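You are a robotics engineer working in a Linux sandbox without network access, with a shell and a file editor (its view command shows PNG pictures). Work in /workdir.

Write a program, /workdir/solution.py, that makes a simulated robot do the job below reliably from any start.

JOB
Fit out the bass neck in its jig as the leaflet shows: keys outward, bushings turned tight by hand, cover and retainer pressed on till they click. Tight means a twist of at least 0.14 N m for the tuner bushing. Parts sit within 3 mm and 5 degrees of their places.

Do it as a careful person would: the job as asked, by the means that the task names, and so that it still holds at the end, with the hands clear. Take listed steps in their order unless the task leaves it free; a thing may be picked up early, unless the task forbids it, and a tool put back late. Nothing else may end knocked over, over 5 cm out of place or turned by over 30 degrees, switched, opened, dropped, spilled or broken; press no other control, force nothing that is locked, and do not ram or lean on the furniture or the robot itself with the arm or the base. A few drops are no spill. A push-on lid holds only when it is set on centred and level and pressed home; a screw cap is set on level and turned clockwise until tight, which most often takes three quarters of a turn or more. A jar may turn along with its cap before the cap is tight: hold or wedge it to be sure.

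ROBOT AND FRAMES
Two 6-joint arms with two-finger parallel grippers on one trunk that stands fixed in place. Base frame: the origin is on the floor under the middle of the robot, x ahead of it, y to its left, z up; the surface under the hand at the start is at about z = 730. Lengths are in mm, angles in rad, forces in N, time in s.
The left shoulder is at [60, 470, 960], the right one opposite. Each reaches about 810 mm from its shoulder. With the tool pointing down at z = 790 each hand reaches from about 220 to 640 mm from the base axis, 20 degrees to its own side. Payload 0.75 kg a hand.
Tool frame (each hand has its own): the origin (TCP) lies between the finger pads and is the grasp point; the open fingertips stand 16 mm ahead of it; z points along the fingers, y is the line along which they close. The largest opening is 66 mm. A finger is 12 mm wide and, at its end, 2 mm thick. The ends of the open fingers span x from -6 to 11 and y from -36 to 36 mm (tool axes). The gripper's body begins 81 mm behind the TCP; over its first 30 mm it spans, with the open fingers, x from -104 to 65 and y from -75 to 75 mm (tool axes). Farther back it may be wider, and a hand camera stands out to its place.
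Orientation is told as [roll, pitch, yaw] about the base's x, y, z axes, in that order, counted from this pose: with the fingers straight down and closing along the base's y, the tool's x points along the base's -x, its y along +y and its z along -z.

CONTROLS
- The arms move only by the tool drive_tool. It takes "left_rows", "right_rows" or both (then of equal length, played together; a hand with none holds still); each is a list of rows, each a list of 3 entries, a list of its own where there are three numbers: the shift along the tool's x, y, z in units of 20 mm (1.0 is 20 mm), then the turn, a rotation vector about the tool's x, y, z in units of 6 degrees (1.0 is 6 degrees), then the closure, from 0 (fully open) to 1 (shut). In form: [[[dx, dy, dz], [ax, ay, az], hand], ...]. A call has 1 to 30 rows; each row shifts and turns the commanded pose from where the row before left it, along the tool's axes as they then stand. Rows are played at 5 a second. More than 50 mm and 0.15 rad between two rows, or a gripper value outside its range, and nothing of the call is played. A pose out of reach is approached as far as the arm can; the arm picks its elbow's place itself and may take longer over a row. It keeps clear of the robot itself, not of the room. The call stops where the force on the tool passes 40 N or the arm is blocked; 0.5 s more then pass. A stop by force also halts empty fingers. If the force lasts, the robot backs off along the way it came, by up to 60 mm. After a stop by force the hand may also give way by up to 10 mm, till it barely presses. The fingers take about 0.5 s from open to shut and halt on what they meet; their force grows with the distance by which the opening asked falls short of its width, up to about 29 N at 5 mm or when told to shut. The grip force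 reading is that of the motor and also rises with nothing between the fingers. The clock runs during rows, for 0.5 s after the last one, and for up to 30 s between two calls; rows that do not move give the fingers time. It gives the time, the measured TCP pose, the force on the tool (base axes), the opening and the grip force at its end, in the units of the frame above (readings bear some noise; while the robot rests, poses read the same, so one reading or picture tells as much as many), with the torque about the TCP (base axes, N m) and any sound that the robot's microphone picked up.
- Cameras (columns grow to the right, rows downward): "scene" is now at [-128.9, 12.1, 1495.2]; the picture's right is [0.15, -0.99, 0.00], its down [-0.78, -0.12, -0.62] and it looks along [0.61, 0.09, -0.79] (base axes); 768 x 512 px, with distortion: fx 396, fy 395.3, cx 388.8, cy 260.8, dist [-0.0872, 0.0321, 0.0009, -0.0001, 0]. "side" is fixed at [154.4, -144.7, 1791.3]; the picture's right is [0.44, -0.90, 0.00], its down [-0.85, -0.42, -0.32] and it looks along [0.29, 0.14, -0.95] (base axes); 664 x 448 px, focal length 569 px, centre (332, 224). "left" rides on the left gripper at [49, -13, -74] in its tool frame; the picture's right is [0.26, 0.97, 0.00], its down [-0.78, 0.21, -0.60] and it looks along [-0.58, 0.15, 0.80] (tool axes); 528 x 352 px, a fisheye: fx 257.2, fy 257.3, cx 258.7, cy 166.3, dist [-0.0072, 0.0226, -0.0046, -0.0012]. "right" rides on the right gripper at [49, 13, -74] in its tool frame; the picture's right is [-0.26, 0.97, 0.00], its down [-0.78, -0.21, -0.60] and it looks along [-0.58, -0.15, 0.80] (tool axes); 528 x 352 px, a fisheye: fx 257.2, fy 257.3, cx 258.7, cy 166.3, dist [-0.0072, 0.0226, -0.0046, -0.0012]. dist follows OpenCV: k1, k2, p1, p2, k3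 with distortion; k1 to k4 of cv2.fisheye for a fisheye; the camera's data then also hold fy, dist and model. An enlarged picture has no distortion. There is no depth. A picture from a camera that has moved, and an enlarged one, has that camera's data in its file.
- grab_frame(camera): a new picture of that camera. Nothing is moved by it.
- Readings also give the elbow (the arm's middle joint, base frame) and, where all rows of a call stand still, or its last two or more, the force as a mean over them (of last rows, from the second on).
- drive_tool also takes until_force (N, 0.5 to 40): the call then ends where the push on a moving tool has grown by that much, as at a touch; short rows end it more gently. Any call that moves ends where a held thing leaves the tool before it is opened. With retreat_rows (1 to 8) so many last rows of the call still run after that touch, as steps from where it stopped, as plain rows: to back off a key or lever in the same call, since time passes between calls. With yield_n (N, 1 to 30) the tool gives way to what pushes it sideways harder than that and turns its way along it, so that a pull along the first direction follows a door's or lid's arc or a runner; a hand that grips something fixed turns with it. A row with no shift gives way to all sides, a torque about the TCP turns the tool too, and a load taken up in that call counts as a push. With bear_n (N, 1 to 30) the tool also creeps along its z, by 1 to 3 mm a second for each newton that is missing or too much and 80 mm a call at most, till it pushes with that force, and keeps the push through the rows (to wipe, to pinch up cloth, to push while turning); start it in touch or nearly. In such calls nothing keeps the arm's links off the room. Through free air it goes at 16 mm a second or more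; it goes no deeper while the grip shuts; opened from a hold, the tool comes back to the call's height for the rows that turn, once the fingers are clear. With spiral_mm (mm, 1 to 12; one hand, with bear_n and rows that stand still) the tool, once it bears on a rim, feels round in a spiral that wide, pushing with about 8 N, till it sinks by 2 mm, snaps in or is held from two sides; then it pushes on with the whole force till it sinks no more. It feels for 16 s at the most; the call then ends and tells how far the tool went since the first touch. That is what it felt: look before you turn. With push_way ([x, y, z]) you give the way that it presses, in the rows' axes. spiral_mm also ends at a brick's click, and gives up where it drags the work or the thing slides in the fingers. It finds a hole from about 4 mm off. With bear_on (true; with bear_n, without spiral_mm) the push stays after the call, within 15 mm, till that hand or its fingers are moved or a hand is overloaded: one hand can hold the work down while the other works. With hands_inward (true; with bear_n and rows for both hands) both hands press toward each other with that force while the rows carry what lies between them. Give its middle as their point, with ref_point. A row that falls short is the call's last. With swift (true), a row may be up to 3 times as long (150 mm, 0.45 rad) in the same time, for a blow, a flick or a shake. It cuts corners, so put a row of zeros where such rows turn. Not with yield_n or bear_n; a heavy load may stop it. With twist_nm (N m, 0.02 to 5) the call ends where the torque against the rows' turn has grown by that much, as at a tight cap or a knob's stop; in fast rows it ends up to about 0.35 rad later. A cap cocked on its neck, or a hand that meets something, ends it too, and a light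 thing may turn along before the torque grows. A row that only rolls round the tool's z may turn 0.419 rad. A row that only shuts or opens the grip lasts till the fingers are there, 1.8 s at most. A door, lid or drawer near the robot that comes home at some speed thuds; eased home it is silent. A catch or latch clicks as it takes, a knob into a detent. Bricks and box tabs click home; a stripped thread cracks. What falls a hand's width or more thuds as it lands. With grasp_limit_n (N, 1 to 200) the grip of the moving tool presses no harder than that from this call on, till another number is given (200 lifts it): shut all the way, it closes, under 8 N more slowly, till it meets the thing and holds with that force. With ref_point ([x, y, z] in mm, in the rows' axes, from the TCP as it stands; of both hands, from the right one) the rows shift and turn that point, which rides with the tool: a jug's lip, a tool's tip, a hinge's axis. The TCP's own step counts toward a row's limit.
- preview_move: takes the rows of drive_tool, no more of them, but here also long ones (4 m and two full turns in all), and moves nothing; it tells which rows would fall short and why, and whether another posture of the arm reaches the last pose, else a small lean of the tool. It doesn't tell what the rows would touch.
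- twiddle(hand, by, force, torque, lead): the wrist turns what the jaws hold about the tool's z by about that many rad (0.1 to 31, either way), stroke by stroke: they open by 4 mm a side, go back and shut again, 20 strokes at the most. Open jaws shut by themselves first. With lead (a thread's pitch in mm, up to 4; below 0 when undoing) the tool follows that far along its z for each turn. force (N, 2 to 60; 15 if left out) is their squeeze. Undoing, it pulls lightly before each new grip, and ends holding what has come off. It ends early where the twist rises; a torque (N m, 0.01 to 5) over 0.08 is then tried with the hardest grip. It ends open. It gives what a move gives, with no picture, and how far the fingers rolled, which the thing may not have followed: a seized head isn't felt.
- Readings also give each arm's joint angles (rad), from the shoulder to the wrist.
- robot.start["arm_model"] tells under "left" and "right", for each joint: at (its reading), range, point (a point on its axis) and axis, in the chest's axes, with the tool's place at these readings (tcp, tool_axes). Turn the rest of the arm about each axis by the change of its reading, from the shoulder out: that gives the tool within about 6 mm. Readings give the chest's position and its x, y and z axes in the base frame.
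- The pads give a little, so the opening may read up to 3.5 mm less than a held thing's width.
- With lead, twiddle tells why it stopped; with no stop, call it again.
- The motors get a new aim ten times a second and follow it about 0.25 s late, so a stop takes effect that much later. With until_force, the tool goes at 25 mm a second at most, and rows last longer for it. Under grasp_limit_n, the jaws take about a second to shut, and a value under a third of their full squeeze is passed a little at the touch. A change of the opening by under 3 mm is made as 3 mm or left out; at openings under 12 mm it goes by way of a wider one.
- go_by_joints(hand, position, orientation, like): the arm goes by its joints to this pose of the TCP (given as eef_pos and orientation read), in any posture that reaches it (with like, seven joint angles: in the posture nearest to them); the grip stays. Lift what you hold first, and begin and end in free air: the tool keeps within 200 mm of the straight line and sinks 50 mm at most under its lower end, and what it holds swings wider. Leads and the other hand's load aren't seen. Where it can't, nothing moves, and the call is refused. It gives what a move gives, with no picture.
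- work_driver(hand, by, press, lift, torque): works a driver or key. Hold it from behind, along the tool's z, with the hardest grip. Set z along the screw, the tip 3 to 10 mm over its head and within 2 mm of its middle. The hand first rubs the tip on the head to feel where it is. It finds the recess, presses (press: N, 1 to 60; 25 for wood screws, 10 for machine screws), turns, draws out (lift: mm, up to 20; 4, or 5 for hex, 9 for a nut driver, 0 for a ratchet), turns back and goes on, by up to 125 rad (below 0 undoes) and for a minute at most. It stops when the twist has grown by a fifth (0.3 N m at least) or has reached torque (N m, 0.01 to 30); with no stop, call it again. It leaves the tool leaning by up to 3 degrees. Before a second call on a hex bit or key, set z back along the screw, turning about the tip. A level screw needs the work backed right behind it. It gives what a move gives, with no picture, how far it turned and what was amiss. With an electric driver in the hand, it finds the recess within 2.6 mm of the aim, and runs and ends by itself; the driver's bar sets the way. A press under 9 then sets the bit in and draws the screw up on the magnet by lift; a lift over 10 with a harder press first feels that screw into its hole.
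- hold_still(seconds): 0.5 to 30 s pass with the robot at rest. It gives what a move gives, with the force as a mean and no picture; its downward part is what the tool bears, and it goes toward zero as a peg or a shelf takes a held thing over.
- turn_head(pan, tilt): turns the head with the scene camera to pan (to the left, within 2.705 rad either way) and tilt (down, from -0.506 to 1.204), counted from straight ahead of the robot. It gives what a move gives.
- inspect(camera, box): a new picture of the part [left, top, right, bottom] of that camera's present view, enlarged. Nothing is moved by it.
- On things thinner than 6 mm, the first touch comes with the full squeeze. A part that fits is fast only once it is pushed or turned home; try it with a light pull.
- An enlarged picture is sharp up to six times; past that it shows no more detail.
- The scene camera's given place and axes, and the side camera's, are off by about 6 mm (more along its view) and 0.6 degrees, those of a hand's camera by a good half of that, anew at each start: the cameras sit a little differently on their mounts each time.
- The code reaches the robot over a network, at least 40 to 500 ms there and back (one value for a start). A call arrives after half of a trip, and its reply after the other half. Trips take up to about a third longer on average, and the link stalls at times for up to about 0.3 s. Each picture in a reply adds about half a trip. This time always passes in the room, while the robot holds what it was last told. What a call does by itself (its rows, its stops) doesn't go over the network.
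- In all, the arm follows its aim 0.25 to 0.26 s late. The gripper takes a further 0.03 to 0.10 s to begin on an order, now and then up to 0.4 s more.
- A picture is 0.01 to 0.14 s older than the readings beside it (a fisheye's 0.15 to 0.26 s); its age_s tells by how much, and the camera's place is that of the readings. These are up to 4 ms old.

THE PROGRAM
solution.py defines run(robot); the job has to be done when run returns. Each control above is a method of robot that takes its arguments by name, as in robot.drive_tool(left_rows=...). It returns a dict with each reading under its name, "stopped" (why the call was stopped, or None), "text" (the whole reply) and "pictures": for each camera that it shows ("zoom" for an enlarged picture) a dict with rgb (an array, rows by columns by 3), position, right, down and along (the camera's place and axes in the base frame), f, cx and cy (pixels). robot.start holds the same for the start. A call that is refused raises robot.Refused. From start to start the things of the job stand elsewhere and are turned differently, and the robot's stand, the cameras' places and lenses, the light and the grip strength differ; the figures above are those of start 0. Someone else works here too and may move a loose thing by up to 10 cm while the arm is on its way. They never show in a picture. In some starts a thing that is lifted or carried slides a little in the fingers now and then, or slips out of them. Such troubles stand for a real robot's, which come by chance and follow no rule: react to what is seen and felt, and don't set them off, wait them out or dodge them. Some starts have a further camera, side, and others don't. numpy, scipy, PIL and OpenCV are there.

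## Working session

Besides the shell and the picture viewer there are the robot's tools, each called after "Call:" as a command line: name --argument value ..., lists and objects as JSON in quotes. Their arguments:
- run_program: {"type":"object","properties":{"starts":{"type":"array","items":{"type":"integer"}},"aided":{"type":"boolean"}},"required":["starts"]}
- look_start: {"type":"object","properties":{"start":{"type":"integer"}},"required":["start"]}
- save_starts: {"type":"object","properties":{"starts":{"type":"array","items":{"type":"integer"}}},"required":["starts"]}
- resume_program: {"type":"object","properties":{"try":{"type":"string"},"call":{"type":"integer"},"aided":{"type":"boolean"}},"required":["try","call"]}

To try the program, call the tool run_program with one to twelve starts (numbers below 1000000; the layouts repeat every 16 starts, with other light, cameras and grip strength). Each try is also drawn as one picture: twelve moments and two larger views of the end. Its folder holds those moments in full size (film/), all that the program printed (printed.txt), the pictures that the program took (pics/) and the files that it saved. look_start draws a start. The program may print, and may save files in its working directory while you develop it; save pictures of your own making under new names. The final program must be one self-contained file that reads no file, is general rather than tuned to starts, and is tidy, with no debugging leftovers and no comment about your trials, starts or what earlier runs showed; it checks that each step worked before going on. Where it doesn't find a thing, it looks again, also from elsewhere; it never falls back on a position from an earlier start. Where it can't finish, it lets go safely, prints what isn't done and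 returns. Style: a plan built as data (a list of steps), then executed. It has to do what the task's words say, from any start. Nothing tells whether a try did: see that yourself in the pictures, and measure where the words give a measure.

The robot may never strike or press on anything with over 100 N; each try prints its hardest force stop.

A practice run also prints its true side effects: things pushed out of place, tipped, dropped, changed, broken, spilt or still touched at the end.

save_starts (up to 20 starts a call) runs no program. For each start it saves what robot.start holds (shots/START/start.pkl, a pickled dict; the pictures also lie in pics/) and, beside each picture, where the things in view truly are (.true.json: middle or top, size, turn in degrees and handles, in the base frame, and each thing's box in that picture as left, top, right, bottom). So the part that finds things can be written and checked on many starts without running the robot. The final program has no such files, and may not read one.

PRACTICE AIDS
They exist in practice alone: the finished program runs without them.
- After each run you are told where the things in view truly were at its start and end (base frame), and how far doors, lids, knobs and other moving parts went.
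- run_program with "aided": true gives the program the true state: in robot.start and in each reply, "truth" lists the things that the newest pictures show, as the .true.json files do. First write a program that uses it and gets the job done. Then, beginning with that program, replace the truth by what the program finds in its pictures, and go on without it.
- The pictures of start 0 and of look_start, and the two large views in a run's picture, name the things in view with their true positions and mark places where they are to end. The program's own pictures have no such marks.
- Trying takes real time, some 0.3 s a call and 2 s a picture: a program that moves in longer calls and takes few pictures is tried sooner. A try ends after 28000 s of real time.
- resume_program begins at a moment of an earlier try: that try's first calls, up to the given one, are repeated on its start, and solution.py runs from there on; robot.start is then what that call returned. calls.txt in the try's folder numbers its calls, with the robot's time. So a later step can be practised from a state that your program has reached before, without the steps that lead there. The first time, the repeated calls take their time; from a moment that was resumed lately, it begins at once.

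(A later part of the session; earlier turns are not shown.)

```bash
cd /workdir; wc -l src/*.py; cat dev/mk; cat dev/e19.py
```

```text
   122 src/a_geom.py
   142 src/b_shape.py
   175 src/c_view.py
    72 src/d_kin.py
   152 src/e_parts.py
    52 src/f_belief.py
   212 src/g_arm.py
   290 src/h_cell.py
   218 src/i_plan.py
   428 src/j_survey.py
   225 src/k_hands.py
   126 src/l_spanner.py
   237 src/m_job.py
    44 src/n_run.py
  2495 total
#!/bin/bash
# mk EXPERIMENT.py : solution.py = sources + harness + experiment
cd /workdir; { for f in src/[a-y]_*.py dev/harness.py "$@"; do cat $f; echo; echo; done; } > solution.py; python -c "import ast;ast.parse(open('/workdir/solution.py').read())"
def run(robot): drive(robot,attempts=4)
```

```bash
cd /workdir; cat src/a_geom.py src/b_shape.py src/c_view.py
```

```text
import collections
import contextlib
import functools
import itertools
import re

import cv2
import numpy as np
from scipy.spatial.transform import Rotation

# ------------------------------------------------------------------ geometry

DEG = np.pi / 180
X, Y, Z = np.eye(3)


def rot(vector):
    return cv2.Rodrigues(np.array(vector, float))[0]


def rotvec(R):
    return Rotation.from_matrix(R).as_rotvec()


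def rx(a):
    c, s = np.cos(a), np.sin(a)
    return np.array([[1, 0, 0], [0, c, -s], [0, s, c]])


def ry(a):
    c, s = np.cos(a), np.sin(a)
    return np.array([[c, 0, s], [0, 1, 0], [-s, 0, c]])


def rz(a):
    c, s = np.cos(a), np.sin(a)
    return np.array([[c, -s, 0], [s, c, 0], [0, 0, 1]])


def pose(R=None, p=(0, 0, 0)):
    T = np.eye(4)
    if R is not None:
        T[:3, :3] = R
    T[:3, 3] = p
    return T


def at(x, y, z, yaw=0.0):
    return pose(rz(yaw), (x, y, z))


def inv(T):
    return pose(T[:3, :3].T, -T[:3, :3].T @ T[:3, 3])


def apply(T, points):
    return np.asarray(points, float) @ T[:3, :3].T + T[:3, 3]


def nudged(T, twist):
    """T shifted by twist[:3] and turned about its own origin by twist[3:], in outer axes."""
    return pose(rot(twist[3:]) @ T[:3, :3], T[:3, 3] + twist[:3])


def shifted(T, shift):
    return pose(T[:3, :3], T[:3, 3] + shift)


def gap(A, B):
    """The twist for which nudged(A, twist) is B."""
    return np.r_[B[:3, 3] - A[:3, 3], rotvec(B[:3, :3] @ A[:3, :3].T)]


def unit(v):
    return v / (np.linalg.norm(v, axis=-1, keepdims=True) + 1e-12)


def length(v):
    return float(np.linalg.norm(v))


def wrap(a, period=2 * np.pi):
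    return (a + period / 2) % period - period / 2


def yaw_of(T):
    return np.arctan2(T[1, 0] - T[0, 1], T[0, 0] + T[1, 1])


def angle_between(a, b):
    return float(np.arccos(np.clip(unit(a) @ unit(b), -1, 1)))


def skew(v):
    return np.array([[0, -v[2], v[1]], [v[2], 0, -v[0]], [-v[1], v[0], 0]])


def spread(xy, z, tilt, yaw):
    """Covariance of a pose from its standard deviations (mm, degrees)."""
    return np.diag(np.array([xy, xy, z, tilt * DEG, tilt * DEG, yaw * DEG]) ** 2)


def carry(source, target):
    """The matrix that tells a twist about the point source as one about the point target."""
    A = np.eye(6)
    A[:3, 3:] = -skew(np.asarray(target) - source)
    return A


def about(point, T, deviations):
    """The covariance of a pose T whose deviations (mm, degrees) are told about another point."""
    A = carry(point, T[:3, 3])
    return A @ np.diag(np.array(deviations) * (1, 1, 1, DEG, DEG, DEG)) ** 2 @ A.T


def both(R):
    """The matrix that turns both halves of a twist."""
    return np.kron(np.eye(2), R)


def between(A, B, share):
    return nudged(A, share * gap(A, B))
# -------------------------------------------------------------------- shapes


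def circle(radius, x=0.0, y=0.0, n=24):
    a = (np.arange(n) + 0.5) * 2 * np.pi / n
    return np.c_[x + radius * np.cos(a), y + radius * np.sin(a)]


def rounded(corners, radius):
    """An anticlockwise convex outline with its corners rounded off."""
    corners, out = np.asarray(corners, float), []
    for before, here, after in zip(np.roll(corners, 1, 0), corners, np.roll(corners, -1, 0)):
        u, v = unit(here - before), unit(after - here)
        turn = np.arctan2(u[0] * v[1] - u[1] * v[0], u @ v)
        centre = here + unit(v - u) * radius / np.cos(turn / 2)
        a = np.arctan2(-u[0], u[1]) + np.linspace(0, turn, 5)
        out.extend(centre + radius * np.c_[np.cos(a), np.sin(a)])
    return np.array(out)


def rectangle(x0, x1, y0, y1, radius=0.0):
    corners = np.array([[x0, y0], [x1, y0], [x1, y1], [x0, y1]], float)
    return rounded(corners, radius) if radius else corners


def ring(outline, z):
    return np.c_[outline, np.broadcast_to(z, len(outline))]


class Shape:
    """A rigid thing as convex solids, with points along the edges that a camera can see."""

    def __init__(self, step):
        self.step = step
        self.solids = []
        self.rows = []

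    def line(self, a, b, face, other_face, smooth=False, weight=1.0, bright=0):
        """An edge between two faces; seen from face, it is brighter on its left (1) or right (-1)."""
        a, b = np.asarray(a, float), np.asarray(b, float)
        size = length(b - a)
        n = max(1, int(round(size / self.step)))
        for k in range(n):
            self.rows.append(np.r_[a + (b - a) * (k + 0.5) / n, (b - a) / size, face, other_face,
                                   smooth, weight * size / n, bright])
        return self

    def mark(self, outline, z, weight=1.0, bright=0, face=Z):
        """The rim of a hole or an inlay in a level face."""
        points = ring(outline, z)
        for a, b in zip(points, np.roll(points, -1, 0)):
            self.line(a, b, face, face, weight=weight, bright=bright * face[2])
        return self

    def loft(self, lower, upper, weights=(1.0, 1.0, 1.0), bright=0):
        """A solid between two rings; weights tell how well its foot, sides and top rim show."""
        after, above = np.roll(lower, -1, 0), np.roll(upper, -1, 0)
        sides = unit(np.cross(above - lower, upper - after))
        top = unit(np.cross(upper, above).sum(0))
        foot = -unit(np.cross(lower, after).sum(0))
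        normals = np.vstack([sides, foot, top])
        corners = np.vstack([lower, upper])
        self.solids.append((normals, (corners @ normals.T).max(0), corners))
        for k, side in enumerate(sides):
            if weights[0]:
                self.line(lower[k], after[k], foot, side, weight=weights[0])
            if weights[1]:
                self.line(lower[k], upper[k], sides[k - 1], side, sides[k - 1] @ side > 0.8, weights[1])
            if weights[2]:
                self.line(upper[k], above[k], top, side, weight=weights[2], bright=bright)
        return self

    def prism(self, outline, z0, z1, weights=(1.0, 1.0, 1.0), bright=0):
        return self.loft(ring(outline, z0), ring(outline, z1), weights, bright)

    def distance(self, points):
        """About how far each point is outside the shape."""
        return np.min([(points @ normals.T - offsets).max(1) for normals, offsets, _ in self.solids], 0)

    def clearance(self, points, cap):
        """The same, but no more than cap, which is quicker."""
        near = ((self.boxes[:, 0] < points.max(0) + cap) & (self.boxes[:, 1] > points.min(0) - cap)).all(1)
        least = np.full(len(points), float(cap))
        for k in np.flatnonzero(near):
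            least = np.minimum(least, (self.solids[k][0] @ points.T - self.solids[k][1][:, None]).max(0))
        return least

    def inside(self, points, margin=0.0):
        return self.distance(points) < margin

    def done(self):
        """Pack the edge points, leaving out seams between solids that join flush."""
        rows = np.array(self.rows).reshape(-1, 15)
        P, A, B = rows[:, 0:3], rows[:, 6:9], rows[:, 9:12]
        seam = self.inside(P, -0.1)
        for one, two in ((A, B), (B, A)):
            beyond = P + 0.3 * unit(two - one * (one * two).sum(1, keepdims=True))
            flush = self.inside(beyond - 0.15 * one) & ~self.inside(beyond + 0.15 * one)
            seam |= flush & ((one * two).sum(1) < 0.8)
        self.rows = rows[~seam]
        self.corners = np.vstack([solid[2] for solid in self.solids] + [P])
        self.boxes = np.array([(c.min(0), c.max(0)) for _, _, c in self.solids])
        self.middle = (self.corners.min(0) + self.corners.max(0)) / 2
        self.radius = np.linalg.norm(self.corners - self.middle, axis=1).max()
        self.balls = [(c.mean(0), np.linalg.norm(c - c.mean(0), axis=1).max()) for _, _, c in self.solids]
        return self

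    def hides(self, points, eye, margin=-0.15):
        """Which points lie behind this shape as seen from eye (all in its own frame)."""
        hidden = np.zeros(len(points), bool)
        rays = eye - points
        squares = (rays * rays).sum(1)
        for (normals, offsets, _), (centre, radius) in zip(self.solids, self.balls):
            along = np.clip(((centre - points) * rays).sum(1) / squares, 0, 1)
            miss = points + along[:, None] * rays - centre
            near = np.flatnonzero(~hidden & ((miss * miss).sum(1) < (radius + margin + 1) ** 2))
            if len(near):
                room = offsets + margin - points[near] @ normals.T
                rate = rays[near] @ normals.T + 1e-9
                enter = np.where(rate < 0, room / rate, 0).max(1)
                leave = np.where(rate > 0, room / rate, 1).min(1)
                hidden[near] = np.maximum(enter, 0) < np.minimum(leave, 1)
        return hidden

    def showing(self, eye):
        """The edge points that face eye and that the shape itself does not hide."""
        rows = self.rows
        rays = eye - rows[:, 0:3]
        one, two = (rays * rows[:, 6:9]).sum(1) > 0, (rays * rows[:, 9:12]).sum(1) > 0
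        rows = rows[np.where(rows[:, 12] > 0, one != two, one | two)]
        return rows[~self.hides(rows[:, 0:3], eye)]


def joined(members):
    """Shapes at given poses as one."""
    whole = Shape(members[0][0].step)
    for shape, T in members:
        R, rows = T[:3, :3], shape.rows
        whole.solids += [(normals @ R.T, offsets + normals @ R.T @ T[:3, 3], apply(T, corners))
                         for normals, offsets, corners in shape.solids]
        whole.rows += list(np.c_[apply(T, rows[:, :3]), rows[:, 3:12] @ np.kron(np.eye(3), R.T), rows[:, 12:]])
    return whole.done()
# ------------------------------------------------------------------ pictures


class View:
    """A picture with its camera; T is the camera's pose (right, down, along)."""

    def __init__(self, picture):
        u, _, v = np.linalg.svd(np.array([picture["right"], picture["down"], picture["along"]]).T)
        self.T = pose(u @ v, picture["position"])
        self.f = np.array([picture["f"], picture.get("fy", picture["f"])])
        self.c = np.array([picture["cx"], picture["cy"]]) - 0.5
        self.model = picture.get("model")
        self.k = picture.get("dist")
        self.rgb = np.asarray(picture["rgb"])
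        self.size = np.array(self.rgb.shape[1::-1])
        self.image = cv2.GaussianBlur(self.rgb.astype(np.float32), (0, 0), 0.7)
        self.blind = np.zeros(self.rgb.shape[:2], np.uint8)
        self.gate = np.ones(self.rgb.shape[:2], np.float32)

    @property
    def eye(self):
        return self.T[:3, 3]

    def pixels(self, local):
        k = self.k
        if self.model == "fisheye":
            r = np.hypot(local[..., 0], local[..., 1]) + 1e-9
            t = np.minimum(np.arctan2(r, local[..., 2]), 1.5)
            s = t * t
            scale = t * (1 + s * (k[0] + s * (k[1] + s * (k[2] + s * k[3])))) / r
            return local[..., :2] * scale[..., None] * self.f + self.c
        u = local[..., :2] / np.maximum(local[..., 2:], 1e-3)
        if self.model == "radial":
            x, y = u[..., 0], u[..., 1]
            s = x * x + y * y
            scale = 1 + s * (k[0] + s * (k[1] + s * k[4]))
            u = np.stack([x * scale + 2 * k[2] * x * y + k[3] * (s + 2 * x * x),
                          y * scale + k[2] * (s + 2 * y * y) + 2 * k[3] * x * y], -1)
        return u * self.f + self.c

    def project(self, points):
        return self.pixels((np.asarray(points, float) - self.eye) @ self.T[:3, :3])

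    def within(self, uv, border=3):
        """Which pixels lie in the picture and outside its blind parts."""
        ok = ((uv > border) & (uv < self.size - 1 - border)).all(-1)
        whole = np.where(ok[..., None], uv + 0.5, 0).astype(int)
        return ok & (self.blind[whole[..., 1], whole[..., 0]] == 0)

    def sample(self, uv, image=None):
        uv = np.asarray(uv, np.float32)
        flat = uv.reshape(-1, uv.shape[-2] if uv.ndim > 2 else 1, 2)
        image = self.image if image is None else image
        parts = [cv2.remap(image, flat[k:k + 30000], None, cv2.INTER_LINEAR, borderMode=cv2.BORDER_REPLICATE)
                 for k in range(0, len(flat), 30000)]
        return np.concatenate(parts).reshape(uv.shape[:-1] + image.shape[2:])

    def blank(self, corners):
        """Make the picture blind where it shows the convex body with these corners."""
        local = apply(inv(self.T), corners)
        local[:, 2] = np.maximum(local[:, 2], 5)
        outline = cv2.convexHull(np.clip(self.pixels(local), -3000, 3000).astype(np.int32))
        cv2.fillConvexPoly(self.blind, outline, 1)
        cv2.polylines(self.blind, [outline], True, 1, 6)

    def edges(self, uv, normals, bright, reach, keep=4):
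        """Offsets and strengths (0 to 1) of the best edges that cross each search line."""
        steps = np.arange(-reach - 2, reach + 3.0)
        line = uv[:, None] + steps[:, None] * normals[:, None]
        aside = 1.2 * normals[:, None, ::-1] * (1, -1)
        one, two = self.sample(line + aside), self.sample(line - aside)
        colour = (one + two + self.sample(line)) / 3
        across = np.linalg.norm(colour[:, 2:] - colour[:, :-2], axis=2) / 2
        along = np.linalg.norm(one - two, axis=2)[:, 1:-1] / 2.4
        a, b, c = across[:, :-2], across[:, 1:-1], across[:, 2:]
        contrast = b / (2.0 + 0.04 * colour[:, 2:-2].mean(2))
        strength = contrast ** 2 / (1 + contrast ** 2) / (1 + (along[:, 1:-1] / (0.4 * b + 0.3)) ** 4)
        strength *= ((b >= a) & (b > c) & self.within(line[:, 2:-2], 1)) * self.sample(line[:, 2:-2], self.gate)
        strength *= (colour[:, 3:-1] - colour[:, 1:-3]).sum(2) * bright[:, None] >= 0
        offsets = steps[2:-2] + 0.5 * (a - c) / np.minimum(a - 2 * b + c, -1e-6)
        best = np.argsort(-strength, 1)[:, :keep]
        strength = np.take_along_axis(strength, best, 1)
        return np.where(strength > 0, np.take_along_axis(offsets, best, 1), 0), strength


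class Trace:
    """The edge points of a shape at a pose that one view shows."""

    def __init__(self, view, shape, T, others=(), most=500):
        rows = shape.showing(apply(inv(T), view.eye))
        rows = rows[view.within(view.project(apply(T, rows[:, :3])))]
        for other, place in others:
            back = inv(place)
            rows = rows[~other.hides(apply(back @ T, rows[:, :3]), apply(back, view.eye))]
        stride = len(rows) // most + 1
        rows = rows[::stride]
        self.view, self.points, self.bright = view, rows[:, :3], rows[:, 14]
        world = apply(T, self.points)
        self.uv = view.project(world)
        tangents = view.project(world + rows[:, 3:6] @ T[:3, :3].T * 0.1) - self.uv
        self.normals = unit(tangents)[:, ::-1] * (1, -1)
        self.span = np.linalg.norm(tangents, axis=1) * 10 * rows[:, 13] * stride
        slopes = np.stack([((view.project(world + 0.1 * e) - self.uv) * self.normals).sum(1) * 10
                           for e in np.eye(3)], 1)
        self.scale = np.linalg.norm(slopes, axis=1)
        self.jacobian = np.c_[slopes, np.cross(world - T[:3, 3], slopes)]
        self.offsets = self.strength = np.zeros((0, 1))

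    def search(self, reach):
        if len(self.uv):
            self.offsets, self.strength = self.view.edges(self.uv, self.normals, self.bright, int(reach))
        return self

    def moved(self, T):
        return ((self.view.project(apply(T, self.points)) - self.uv) * self.normals).sum(1)

    def pull(self, moved, blur):
        """For each point: how far its edge lies, and how sure that match is."""
        misses = self.offsets - moved[:, None]
        weights = self.strength * np.exp(-0.5 * (misses / blur[:, None]) ** 2)
        total = weights.sum(1)
        return (weights * misses).sum(1) / (total + 1e-9), total / (total + 0.15)

    def support(self):
        """Per point, how well an edge of the picture backs it up (0 to 1)."""
        self.search(3)
        slack = np.hypot(0.9, 0.25 * self.scale)
        return (self.strength * np.exp(-0.5 * (self.offsets / slack[:, None]) ** 2)).max(1)


class Fit:
    """A pose, what the edges alone tell about it, the share of them found and their length."""

    def __init__(self, T, information, score, span):
        self.T, self.information, self.score, self.span = T, information, score, span


def rate(traces):
    """The share of the traced edges that the pictures back up, and their length."""
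    span = sum(trace.span.sum() for trace in traces)
    return (sum(trace.support() @ trace.span for trace in traces) / span if span else 0.0), span


def refine(views, shape, T, prior, cov, others=(), blurs=(4.0, 2.0, 1.0), noise=0.12):
    """Draw a shape from the pose T onto the pictures' edges; prior and cov tell what is expected."""
    def traces():
        return [trace for trace in (Trace(view, shape, T, others) for view in views) if len(trace.uv)]

    firmness = np.linalg.inv(cov)
    for blur in blurs:
        searched = [trace.search(2.5 * blur + 2) for trace in traces()]
        for _ in range(4):
            information, drive = np.zeros((6, 6)), firmness @ gap(T, prior)
            for trace in searched:
                miss, sure = trace.pull(trace.moved(T), np.hypot(blur, 0.2 * trace.scale))
                weight = sure * trace.span / 12 / (0.15 * blur ** 2 + (noise * trace.scale) ** 2)
                information += trace.jacobian.T @ (trace.jacobian * weight[:, None])
                drive += trace.jacobian.T @ (weight * miss)
            T = nudged(T, 1.3 * np.linalg.solve(firmness + information, drive))
    return Fit(T, information, *rate(traces()))


def match(view, shape, prior, cov, others=(), tries=24):
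    """The best fit near the expected pose, from as many first guesses as its doubt calls for."""
    trace = Trace(view, shape, prior, others)
    if trace.span.sum() < 30:
        return Fit(prior, np.zeros((6, 6)), 0.0, 0.0)
    doubt = np.sqrt(np.average(((trace.jacobian @ cov) * trace.jacobian).sum(1), weights=trace.span))
    blurs = [b for b in (12.0, 8.0, 5.0, 3.0) if b < 1.5 * doubt][-4:] + [2.0, 1.0]
    guesses = np.random.default_rng(0).multivariate_normal(np.zeros(6), cov, int(np.clip(doubt - 2, 0, tries)))
    fits = [refine([view], shape, nudged(prior, guess), prior, 3 * cov, others, blurs)
            for guess in [np.zeros(6), *guesses]]
    firmness = np.linalg.inv(cov)
    return max(fits, key=lambda fit: fit.score * min(1.0, 1.3 * fit.span / trace.span.sum())
               - 0.002 * gap(prior, fit.T) @ firmness @ gap(prior, fit.T))
```

```bash
cd /workdir; cat src/d_kin.py src/e_parts.py
```

```text
# ---------------------------------------------------------------- kinematics

SIDE = {"left": -1, "right": 1}
DOWN = np.diag([-1.0, 1.0, -1.0])
UPPER_ARM, FOREARM, HAND = np.array([59.55, 0, 300.0]), 300.0, 199.7
JOINT_LOW = np.array([-2.9, -1.65, 0.2, -2.9, 0.25, -2.85])
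JOINT_HIGH = np.array([2.9, 1.208, 2.95, 2.9, 2.05, 2.85])
HAND_POINTS = np.array([[0, 0, -HAND], [-34, 48, -75], [-34, -48, -75], [25, 0, -70], [0, 0, 0]])
COLUMN_RADII, STAND_FRONT, STAND_TOP = np.array([92.0, 115, 115, 133, 90]), 206.0, 858.0


def shoulder(hand):
    return np.array([60.0, -470.0 * SIDE[hand], 960.0])


def chain(hand, q):
    """The tool's pose at these joint angles, with each joint's axis and a point on it."""
    s, base = SIDE[hand], shoulder(hand)
    R0 = rz(s * q[0])
    R1 = R0 @ ry(q[1])
    R2 = R1 @ ry(q[2])
    R3 = R2 @ rz(s * q[3])
    R5 = R3 @ ry(q[4]) @ rz(s * q[5])
    elbow = base + R1 @ UPPER_ARM
    wrist = elbow + R2[:, 2] * FOREARM
    axes = np.array([s * Z, R0[:, 1], R0[:, 1], s * R2[:, 2], R3[:, 1], s * R5[:, 2]])
    return pose(R5, wrist + R5[:, 2] * HAND), axes, np.array([base, base, elbow, wrist, wrist, wrist])


def joints_for(hand, T):
    """The joint angles for tool poses, elbow up, and how far each wrist is from the shoulder."""
    s, R = SIDE[hand], T[..., :3, :3]
    w = T[..., :3, 3] - R[..., 2] * HAND - shoulder(hand)
    turn, out = np.arctan2(w[..., 1], w[..., 0]), np.hypot(w[..., 0], w[..., 1])
    stretch, upper, crook = np.hypot(out, w[..., 2]), length(UPPER_ARM), np.arctan2(UPPER_ARM[0], UPPER_ARM[2])
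    bend = np.arccos(np.clip((stretch ** 2 - upper ** 2 - FOREARM ** 2) / (2 * upper * FOREARM), -1, 1))
    slope = np.arctan2(out, w[..., 2]) + np.arctan2(upper * np.sin(bend), FOREARM + upper * np.cos(bend))
    c, d, e, f = (v[..., None] for v in (np.cos(turn), np.sin(turn), np.cos(slope), np.sin(slope)))
    radial, second = c * R[..., 0, :] + d * R[..., 1, :], c * R[..., 1, :] - d * R[..., 0, :]
    first, third = e * radial - f * R[..., 2, :], f * radial + e * R[..., 2, :]
    return np.stack([s * turn, slope - bend - crook, bend + crook, s * np.arctan2(second[..., 2], first[..., 2]),
                     np.arccos(np.clip(third[..., 2], -1, 1)), s * np.arctan2(third[..., 1], -third[..., 0])], -1), stretch


def elbow_room(hand, T):
    """How far a hand at these poses keeps from its shoulder's column and from the robot's stand."""
    points = np.swapaxes(T[..., :3, :3] @ HAND_POINTS.T, -1, -2) + T[..., None, :3, 3]
    column = np.linalg.norm((points - shoulder(hand))[..., :2], axis=-1) - COLUMN_RADII
    return np.minimum(column, np.maximum(points[..., 0] - STAND_FRONT, points[..., 2] - STAND_TOP)).min(-1)


def jacobian(hand, q, point):
    _, axes, origins = chain(hand, q)
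    return np.vstack([np.cross(axes, point - origins).T, axes.T])


def mount(hand):
    """The hand camera's nominal pose in the tool frame."""
    s = SIDE[hand]
    along = unit(np.array([-0.5767, -0.154 * s, 0.8023]))
    right = unit(np.cross(Z, along) * -1)
    return pose(np.c_[right, np.cross(along, right), along], (49, 13 * s, -74))


def tool_reading(reply, hand):
    roll, pitch, yaw = reply[hand + "_orientation"]
    return pose(rz(yaw) @ ry(pitch) @ rx(roll) @ DOWN, reply[hand + "_eef_pos"])


def tool_at(point, yaw=0.0, tilt=0.0):
    """The fingers point down, tipped by tilt toward the heading yaw."""
    return pose(rz(yaw) @ ry(-tilt) @ DOWN, point)
# --------------------------------------------------------------------- parts
# The kit's frame has its origin on the mat under the middle of the neck as it is delivered,
# y along the neck toward its heel and x toward the jig.

TABLE_X, TABLE_Z = -82.0, -10.0
MAT = (-64.0, 457.0, -488.0, 348.0)
JIG_X, POCKET_Z, PLATE_Z, NECK_Z = 145.85, 12.0, 16.3, 27.0
HEAD_Z, SLOT_Z, BOARD_Z, NECK_BALANCE = 15.2, 21.7, 27.0, 22.0
FACE_Z = NECK_Z + HEAD_Z
HOLES = [(23.0, -200.3), (23.0, -252.3), (23.0, -304.3), (-23.0, -238.3), (-23.0, -290.3)]
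NUT_Y, COVER_Y, RETAINER_XY = -123.0, -162.2, (-13.0, -200.3)
POST_TOP, WASHER_Z, TUBE_Z, HEX_Z, TAB_Z, PIN_Z = 51.5, 2.0, 10.5, 16.8, 6.5, 8.7
PEG_Z, PEG_TOP = 8.0, 11.2
WASHER_PEGS = [at(72.0, 6.0 + 56 * k, PEG_Z) for k in range(5)]
BUSHING_PEGS = [(64.0, -392.2), (108.0, -448.2), (152.0, -392.2), (196.0, -448.2), (240.0, -392.2)]
NUT_TRAY, COVER_FRAME, RETAINER_BLOCK = (-8.0, -392.2), (-16.0, -448.2), (42.0, -448.2)
HOLDERS = {"washer": [T[:2, 3] for T in WASHER_PEGS], "bushing": BUSHING_PEGS, "nut": [NUT_TRAY],
           "cover": [COVER_FRAME], "retainer": [RETAINER_BLOCK]}
LEAFLET = np.vstack([ring(rectangle(266, 455, -436, -6), 0), ring(rectangle(418, 455, -436, -6), 268)])
UNSEEN = (0, 0, 0)


def around(centre, half_x, half_y, radius=0.0):
    return rectangle(centre[0] - half_x, centre[0] + half_x, centre[1] - half_y, centre[1] + half_y, radius)


def hexagon(across):
    a = np.arange(6) * np.pi / 3
    return across / np.sqrt(3) * np.c_[np.cos(a), np.sin(a)]


def kit_shape():
    """The mat with its holders, the jig and the leaflet."""
    shape = Shape(2.5)
    shape.prism(rectangle(TABLE_X, 700, -1000, 900), TABLE_Z - 40, TABLE_Z, UNSEEN)
    shape.prism(rectangle(*MAT), TABLE_Z, 0, (0, 0, 0.3))
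    shape.prism(rectangle(JIG_X - 37.6, JIG_X + 37.6, -188, 325, 6), 0, POCKET_Z, (0, 0, 0.4))
    shape.prism(rectangle(JIG_X - 45.9, JIG_X + 45.9, -330.2, -178.3, 6), 0, PLATE_Z, (0, 0, 1), 1)
    for x, y in HOLES:
        shape.mark(around((JIG_X + x, y - np.sign(x) * 2.5), 13.35, 15.85), PLATE_Z, bright=-1)
    shape.prism(rectangle(JIG_X - 32, JIG_X + 32, 270.3, 314.9), POCKET_Z, NECK_Z, (0.5, 0.5, 1))
    wall = np.array([[31.2, POCKET_Z], [38.1, POCKET_Z], [38.1, 40.4], [34.5, 40.4], [31.2, 36.4]])
    for s, ends in ((1, (312.2, 273.2)), (-1, (273.2, 312.2))):
        shape.loft(*[np.c_[JIG_X + s * wall[:, 0], np.full(5, y), wall[:, 1]] for y in ends])
    shape.prism(around(NUT_TRAY, 28.4, 8.95, 2), 0, 4.4, (0, 0, 1), 1)
    shape.prism(around(COVER_FRAME, 7, 13.5, 1), 0, 9.3, UNSEEN)
    shape.prism(around(RETAINER_BLOCK, 6.95, 6.95, 2), 0, 9.3, (0, 0, 1), 1)
    for x, y in BUSHING_PEGS:
        shape.prism(circle(4.1, x, y, 12), 0, 7.9, (0, 0.5, 1), 1)
    for x, y in (T[:2, 3] for T in WASHER_PEGS):
        shape.prism(circle(7.2, x, y, 12), 0, PEG_Z, UNSEEN).prism(circle(5.05, x, y, 12), PEG_Z, PEG_TOP, (0, 0, 1), 1)
    return shape.loft(*np.split(LEAFLET, 2), UNSEEN).done()


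def neck_half_width(y):
    return 22.4 + 8.0 * (y + 119.9) / 449.2


def neck_shape():
    shape = Shape(2.5)
    tip = rounded([[-41.7, -310.5], [41.7, -331], [41.7, -179], [-41.7, -205.3]], 6)[:10]
    outline = np.vstack([tip, [[41.7, -179], [22.6, -145.3], [-22.6, -145.3], [-41.7, -205.3]]])
    shape.prism(outline, 0, HEAD_Z, (0, 0, 1))
    for x, y in HOLES:
        shape.mark(circle(7.33, x, y), HEAD_Z, bright=-1)
    shape.mark(circle(2.3, *RETAINER_XY, 12), HEAD_Z, bright=-1).mark(around((0, COVER_Y), 3.8, 9.35), HEAD_Z, bright=-1)
    shape.loft(ring(rectangle(-22.6, 22.6, -145.3, -126.1), HEAD_Z), ring(rectangle(-22.5, 22.5, -129, -126.1), 25), UNSEEN)
    shape.prism(rectangle(-22.5, 22.5, -145.3, -119.9), 0, HEAD_Z, UNSEEN)
    shape.prism(rectangle(-22.5, 22.5, -126.1, -119.9), HEAD_Z, SLOT_Z, UNSEEN)
    shape.prism(np.array([[-22.3, -119.9], [22.3, -119.9], [30.3, 329.3], [-30.3, 329.3]]), 0, BOARD_Z, (0, 0, 0.4))
    for y in -120.1 + 635.4 * (1 - 2 ** (-np.arange(1, 22) / 12)):
        w = neck_half_width(y) - 1.5
        for s in (1, -1):
            shape.line((-w, y + 1.05 * s, BOARD_Z + 0.7), (w, y + 1.05 * s, BOARD_Z + 0.7), Z, Z, weight=0.4, bright=-s)
    return shape.done()


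def tuner_shape():
    """Its origin is under the post; the key points along x."""
    def shaft(radius, x0, x1):
        return [np.c_[np.full(12, x), circle(radius, -11.4, 9, 12)] for x in (x0, x1)]

    key = np.array([[31.8, -6.6], [47, -15.1], [55.5, -12.1], [55.5, 12.1], [47, 15.1], [31.8, 6.6]]) - (0, 11.4)
    shape = Shape(1.5)
    shape.prism(circle(12.9, n=32), 0, 15, (0.3, 0.3, 1)).prism(rectangle(-12.8, 12.8, -17.9, -5.2, 2.5), 0, 15, (0.3, 0.3, 1))
    shape.prism(circle(6.8), 15, 18.7, (0.3, 0, 0.5)).prism(circle(4.6), 18.7, 40, (0, 1, 0))
    shape.prism(circle(3.6), 40, 47, UNSEEN).prism(circle(4.7), 47, 50.5, (0, 1, 0.5))
    shape.loft(ring(circle(4.7), 50.5), ring(circle(3.6), POST_TOP), (0, 0, 1))
    shape.loft(*shaft(4.2, 12, 16.7), (0, 0.5, 0.3)).loft(*shaft(2.5, 16.7, 33), (0, 0.5, 0))
    return shape.prism(rounded(key, 3), 6.5, 11.4, (0.2, 0, 1)).done()


def washer_shape():
    shape = Shape(1.0).prism(circle(10.75, n=32), 0, 1.5, (0.3, 0, 0.5))
    shape.loft(ring(circle(10.75, n=32), 1.5), ring(circle(10.25, n=32), WASHER_Z), (0, 0, 1))
    return shape.mark(circle(6.3), WASHER_Z).done()


def bushing_shape():
    shape = Shape(1.0).prism(circle(5.9), 0, TUBE_Z, (0.5, 0.5, 0)).prism(hexagon(18.9), TUBE_Z, HEX_Z, (0.5, 0.3, 1))
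    shape.prism(circle(9.3), HEX_Z, 17.4, (0, 0, 1))
    return shape.mark(circle(5.0), 17.4).mark(circle(5.0), 0, face=-Z).done()


def nut_shape():
    shape = Shape(1.0).prism(around((0, 0), 22.5, 2.5), 0, 9, (0.5, 0.5, 1))
    for x, side in itertools.product(np.arange(-2, 3) * 9.0, (1, -1)):
        shape.line((x + 0.7 * side, -2.5, 9), (x + 0.7 * side, 2.5, 9), Z, Z)
    return shape.done()


def cover_shape():
    """Its wide end points along y."""
    def outline(less):
        narrow, wide, half = 5.85 - less, 10.8 - less, 15.4 - less
        return rounded([[-narrow, -half], [narrow, -half], [wide, half], [-wide, half]], 2.5 - less)

    shape = Shape(1.0).prism(around((0, 0), 2.8, 8.4), 0, TAB_Z, (0.5, 0.5, 0))
    shape.prism(outline(0), TAB_Z, 9.7, (1, 0, 0.3))
    return shape.loft(ring(outline(0), 9.7), ring(outline(0.6), 10.3), (0, 0, 0.7)).done()


def retainer_shape():
    shape = Shape(1.0).loft(ring(circle(1.2, n=12), 0.2), ring(circle(2.0, n=12), 1.0), (0.5, 0.5, 0))
    shape.prism(circle(2.0, n=12), 1.0, PIN_Z, (0, 1, 0)).prism(circle(4.6, n=16), PIN_Z, 11.4, (0.4, 0.5, 0))
    shape.prism(circle(8.0), 11.4, 17.2, (1, 1, 0.5))
    return shape.loft(ring(circle(8.0), 17.2), ring(circle(7.0), 18.4), (0, 0, 0.6)).done()


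def finger_shape(side, padded=False):
    """One finger in the tool's frame, with the hand shut: as it looks, or padded as far as it touches things."""
    def section(x0, x1, y0, y1, z):
        return ring(rectangle(x0, x1, *sorted((side * y0, side * y1))), z)

    root, tip = section(-21.7, 19.3, 5.5, 27, -40), section(-1.5, 8.9, 0, 0.7, 16)
    sections = [root, section(-3.5, 10.5, 0.15, 2.4, 14.3), tip] if padded else [root, tip]
    shape = Shape(1.5)
    for lower, upper in zip(sections, sections[1:]):
        shape.loft(lower, upper, (0, 1, 1))
    return shape.loft(section(-29, 27, 7, 30, -81), section(-29, 27, 5.5, 27, -40), UNSEEN).done()


def palm_shape():
    """The gripper's body and its camera in the tool's frame, with some room round them."""
    shape = Shape(12).prism(rectangle(-108, 69, -79, 79), -200, -77)
    return shape.prism(rectangle(30, 72, -36, 36), -77, -63).done()


SHAPES = {"kit": kit_shape(), "neck": neck_shape(), "tuner": tuner_shape(), "washer": washer_shape(),
          "bushing": bushing_shape(), "nut": nut_shape(), "cover": cover_shape(), "retainer": retainer_shape(),
          "finger": finger_shape(1), "thumb": finger_shape(-1), "palm": palm_shape(),
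          "padded finger": finger_shape(1, True), "padded thumb": finger_shape(-1, True)}
```

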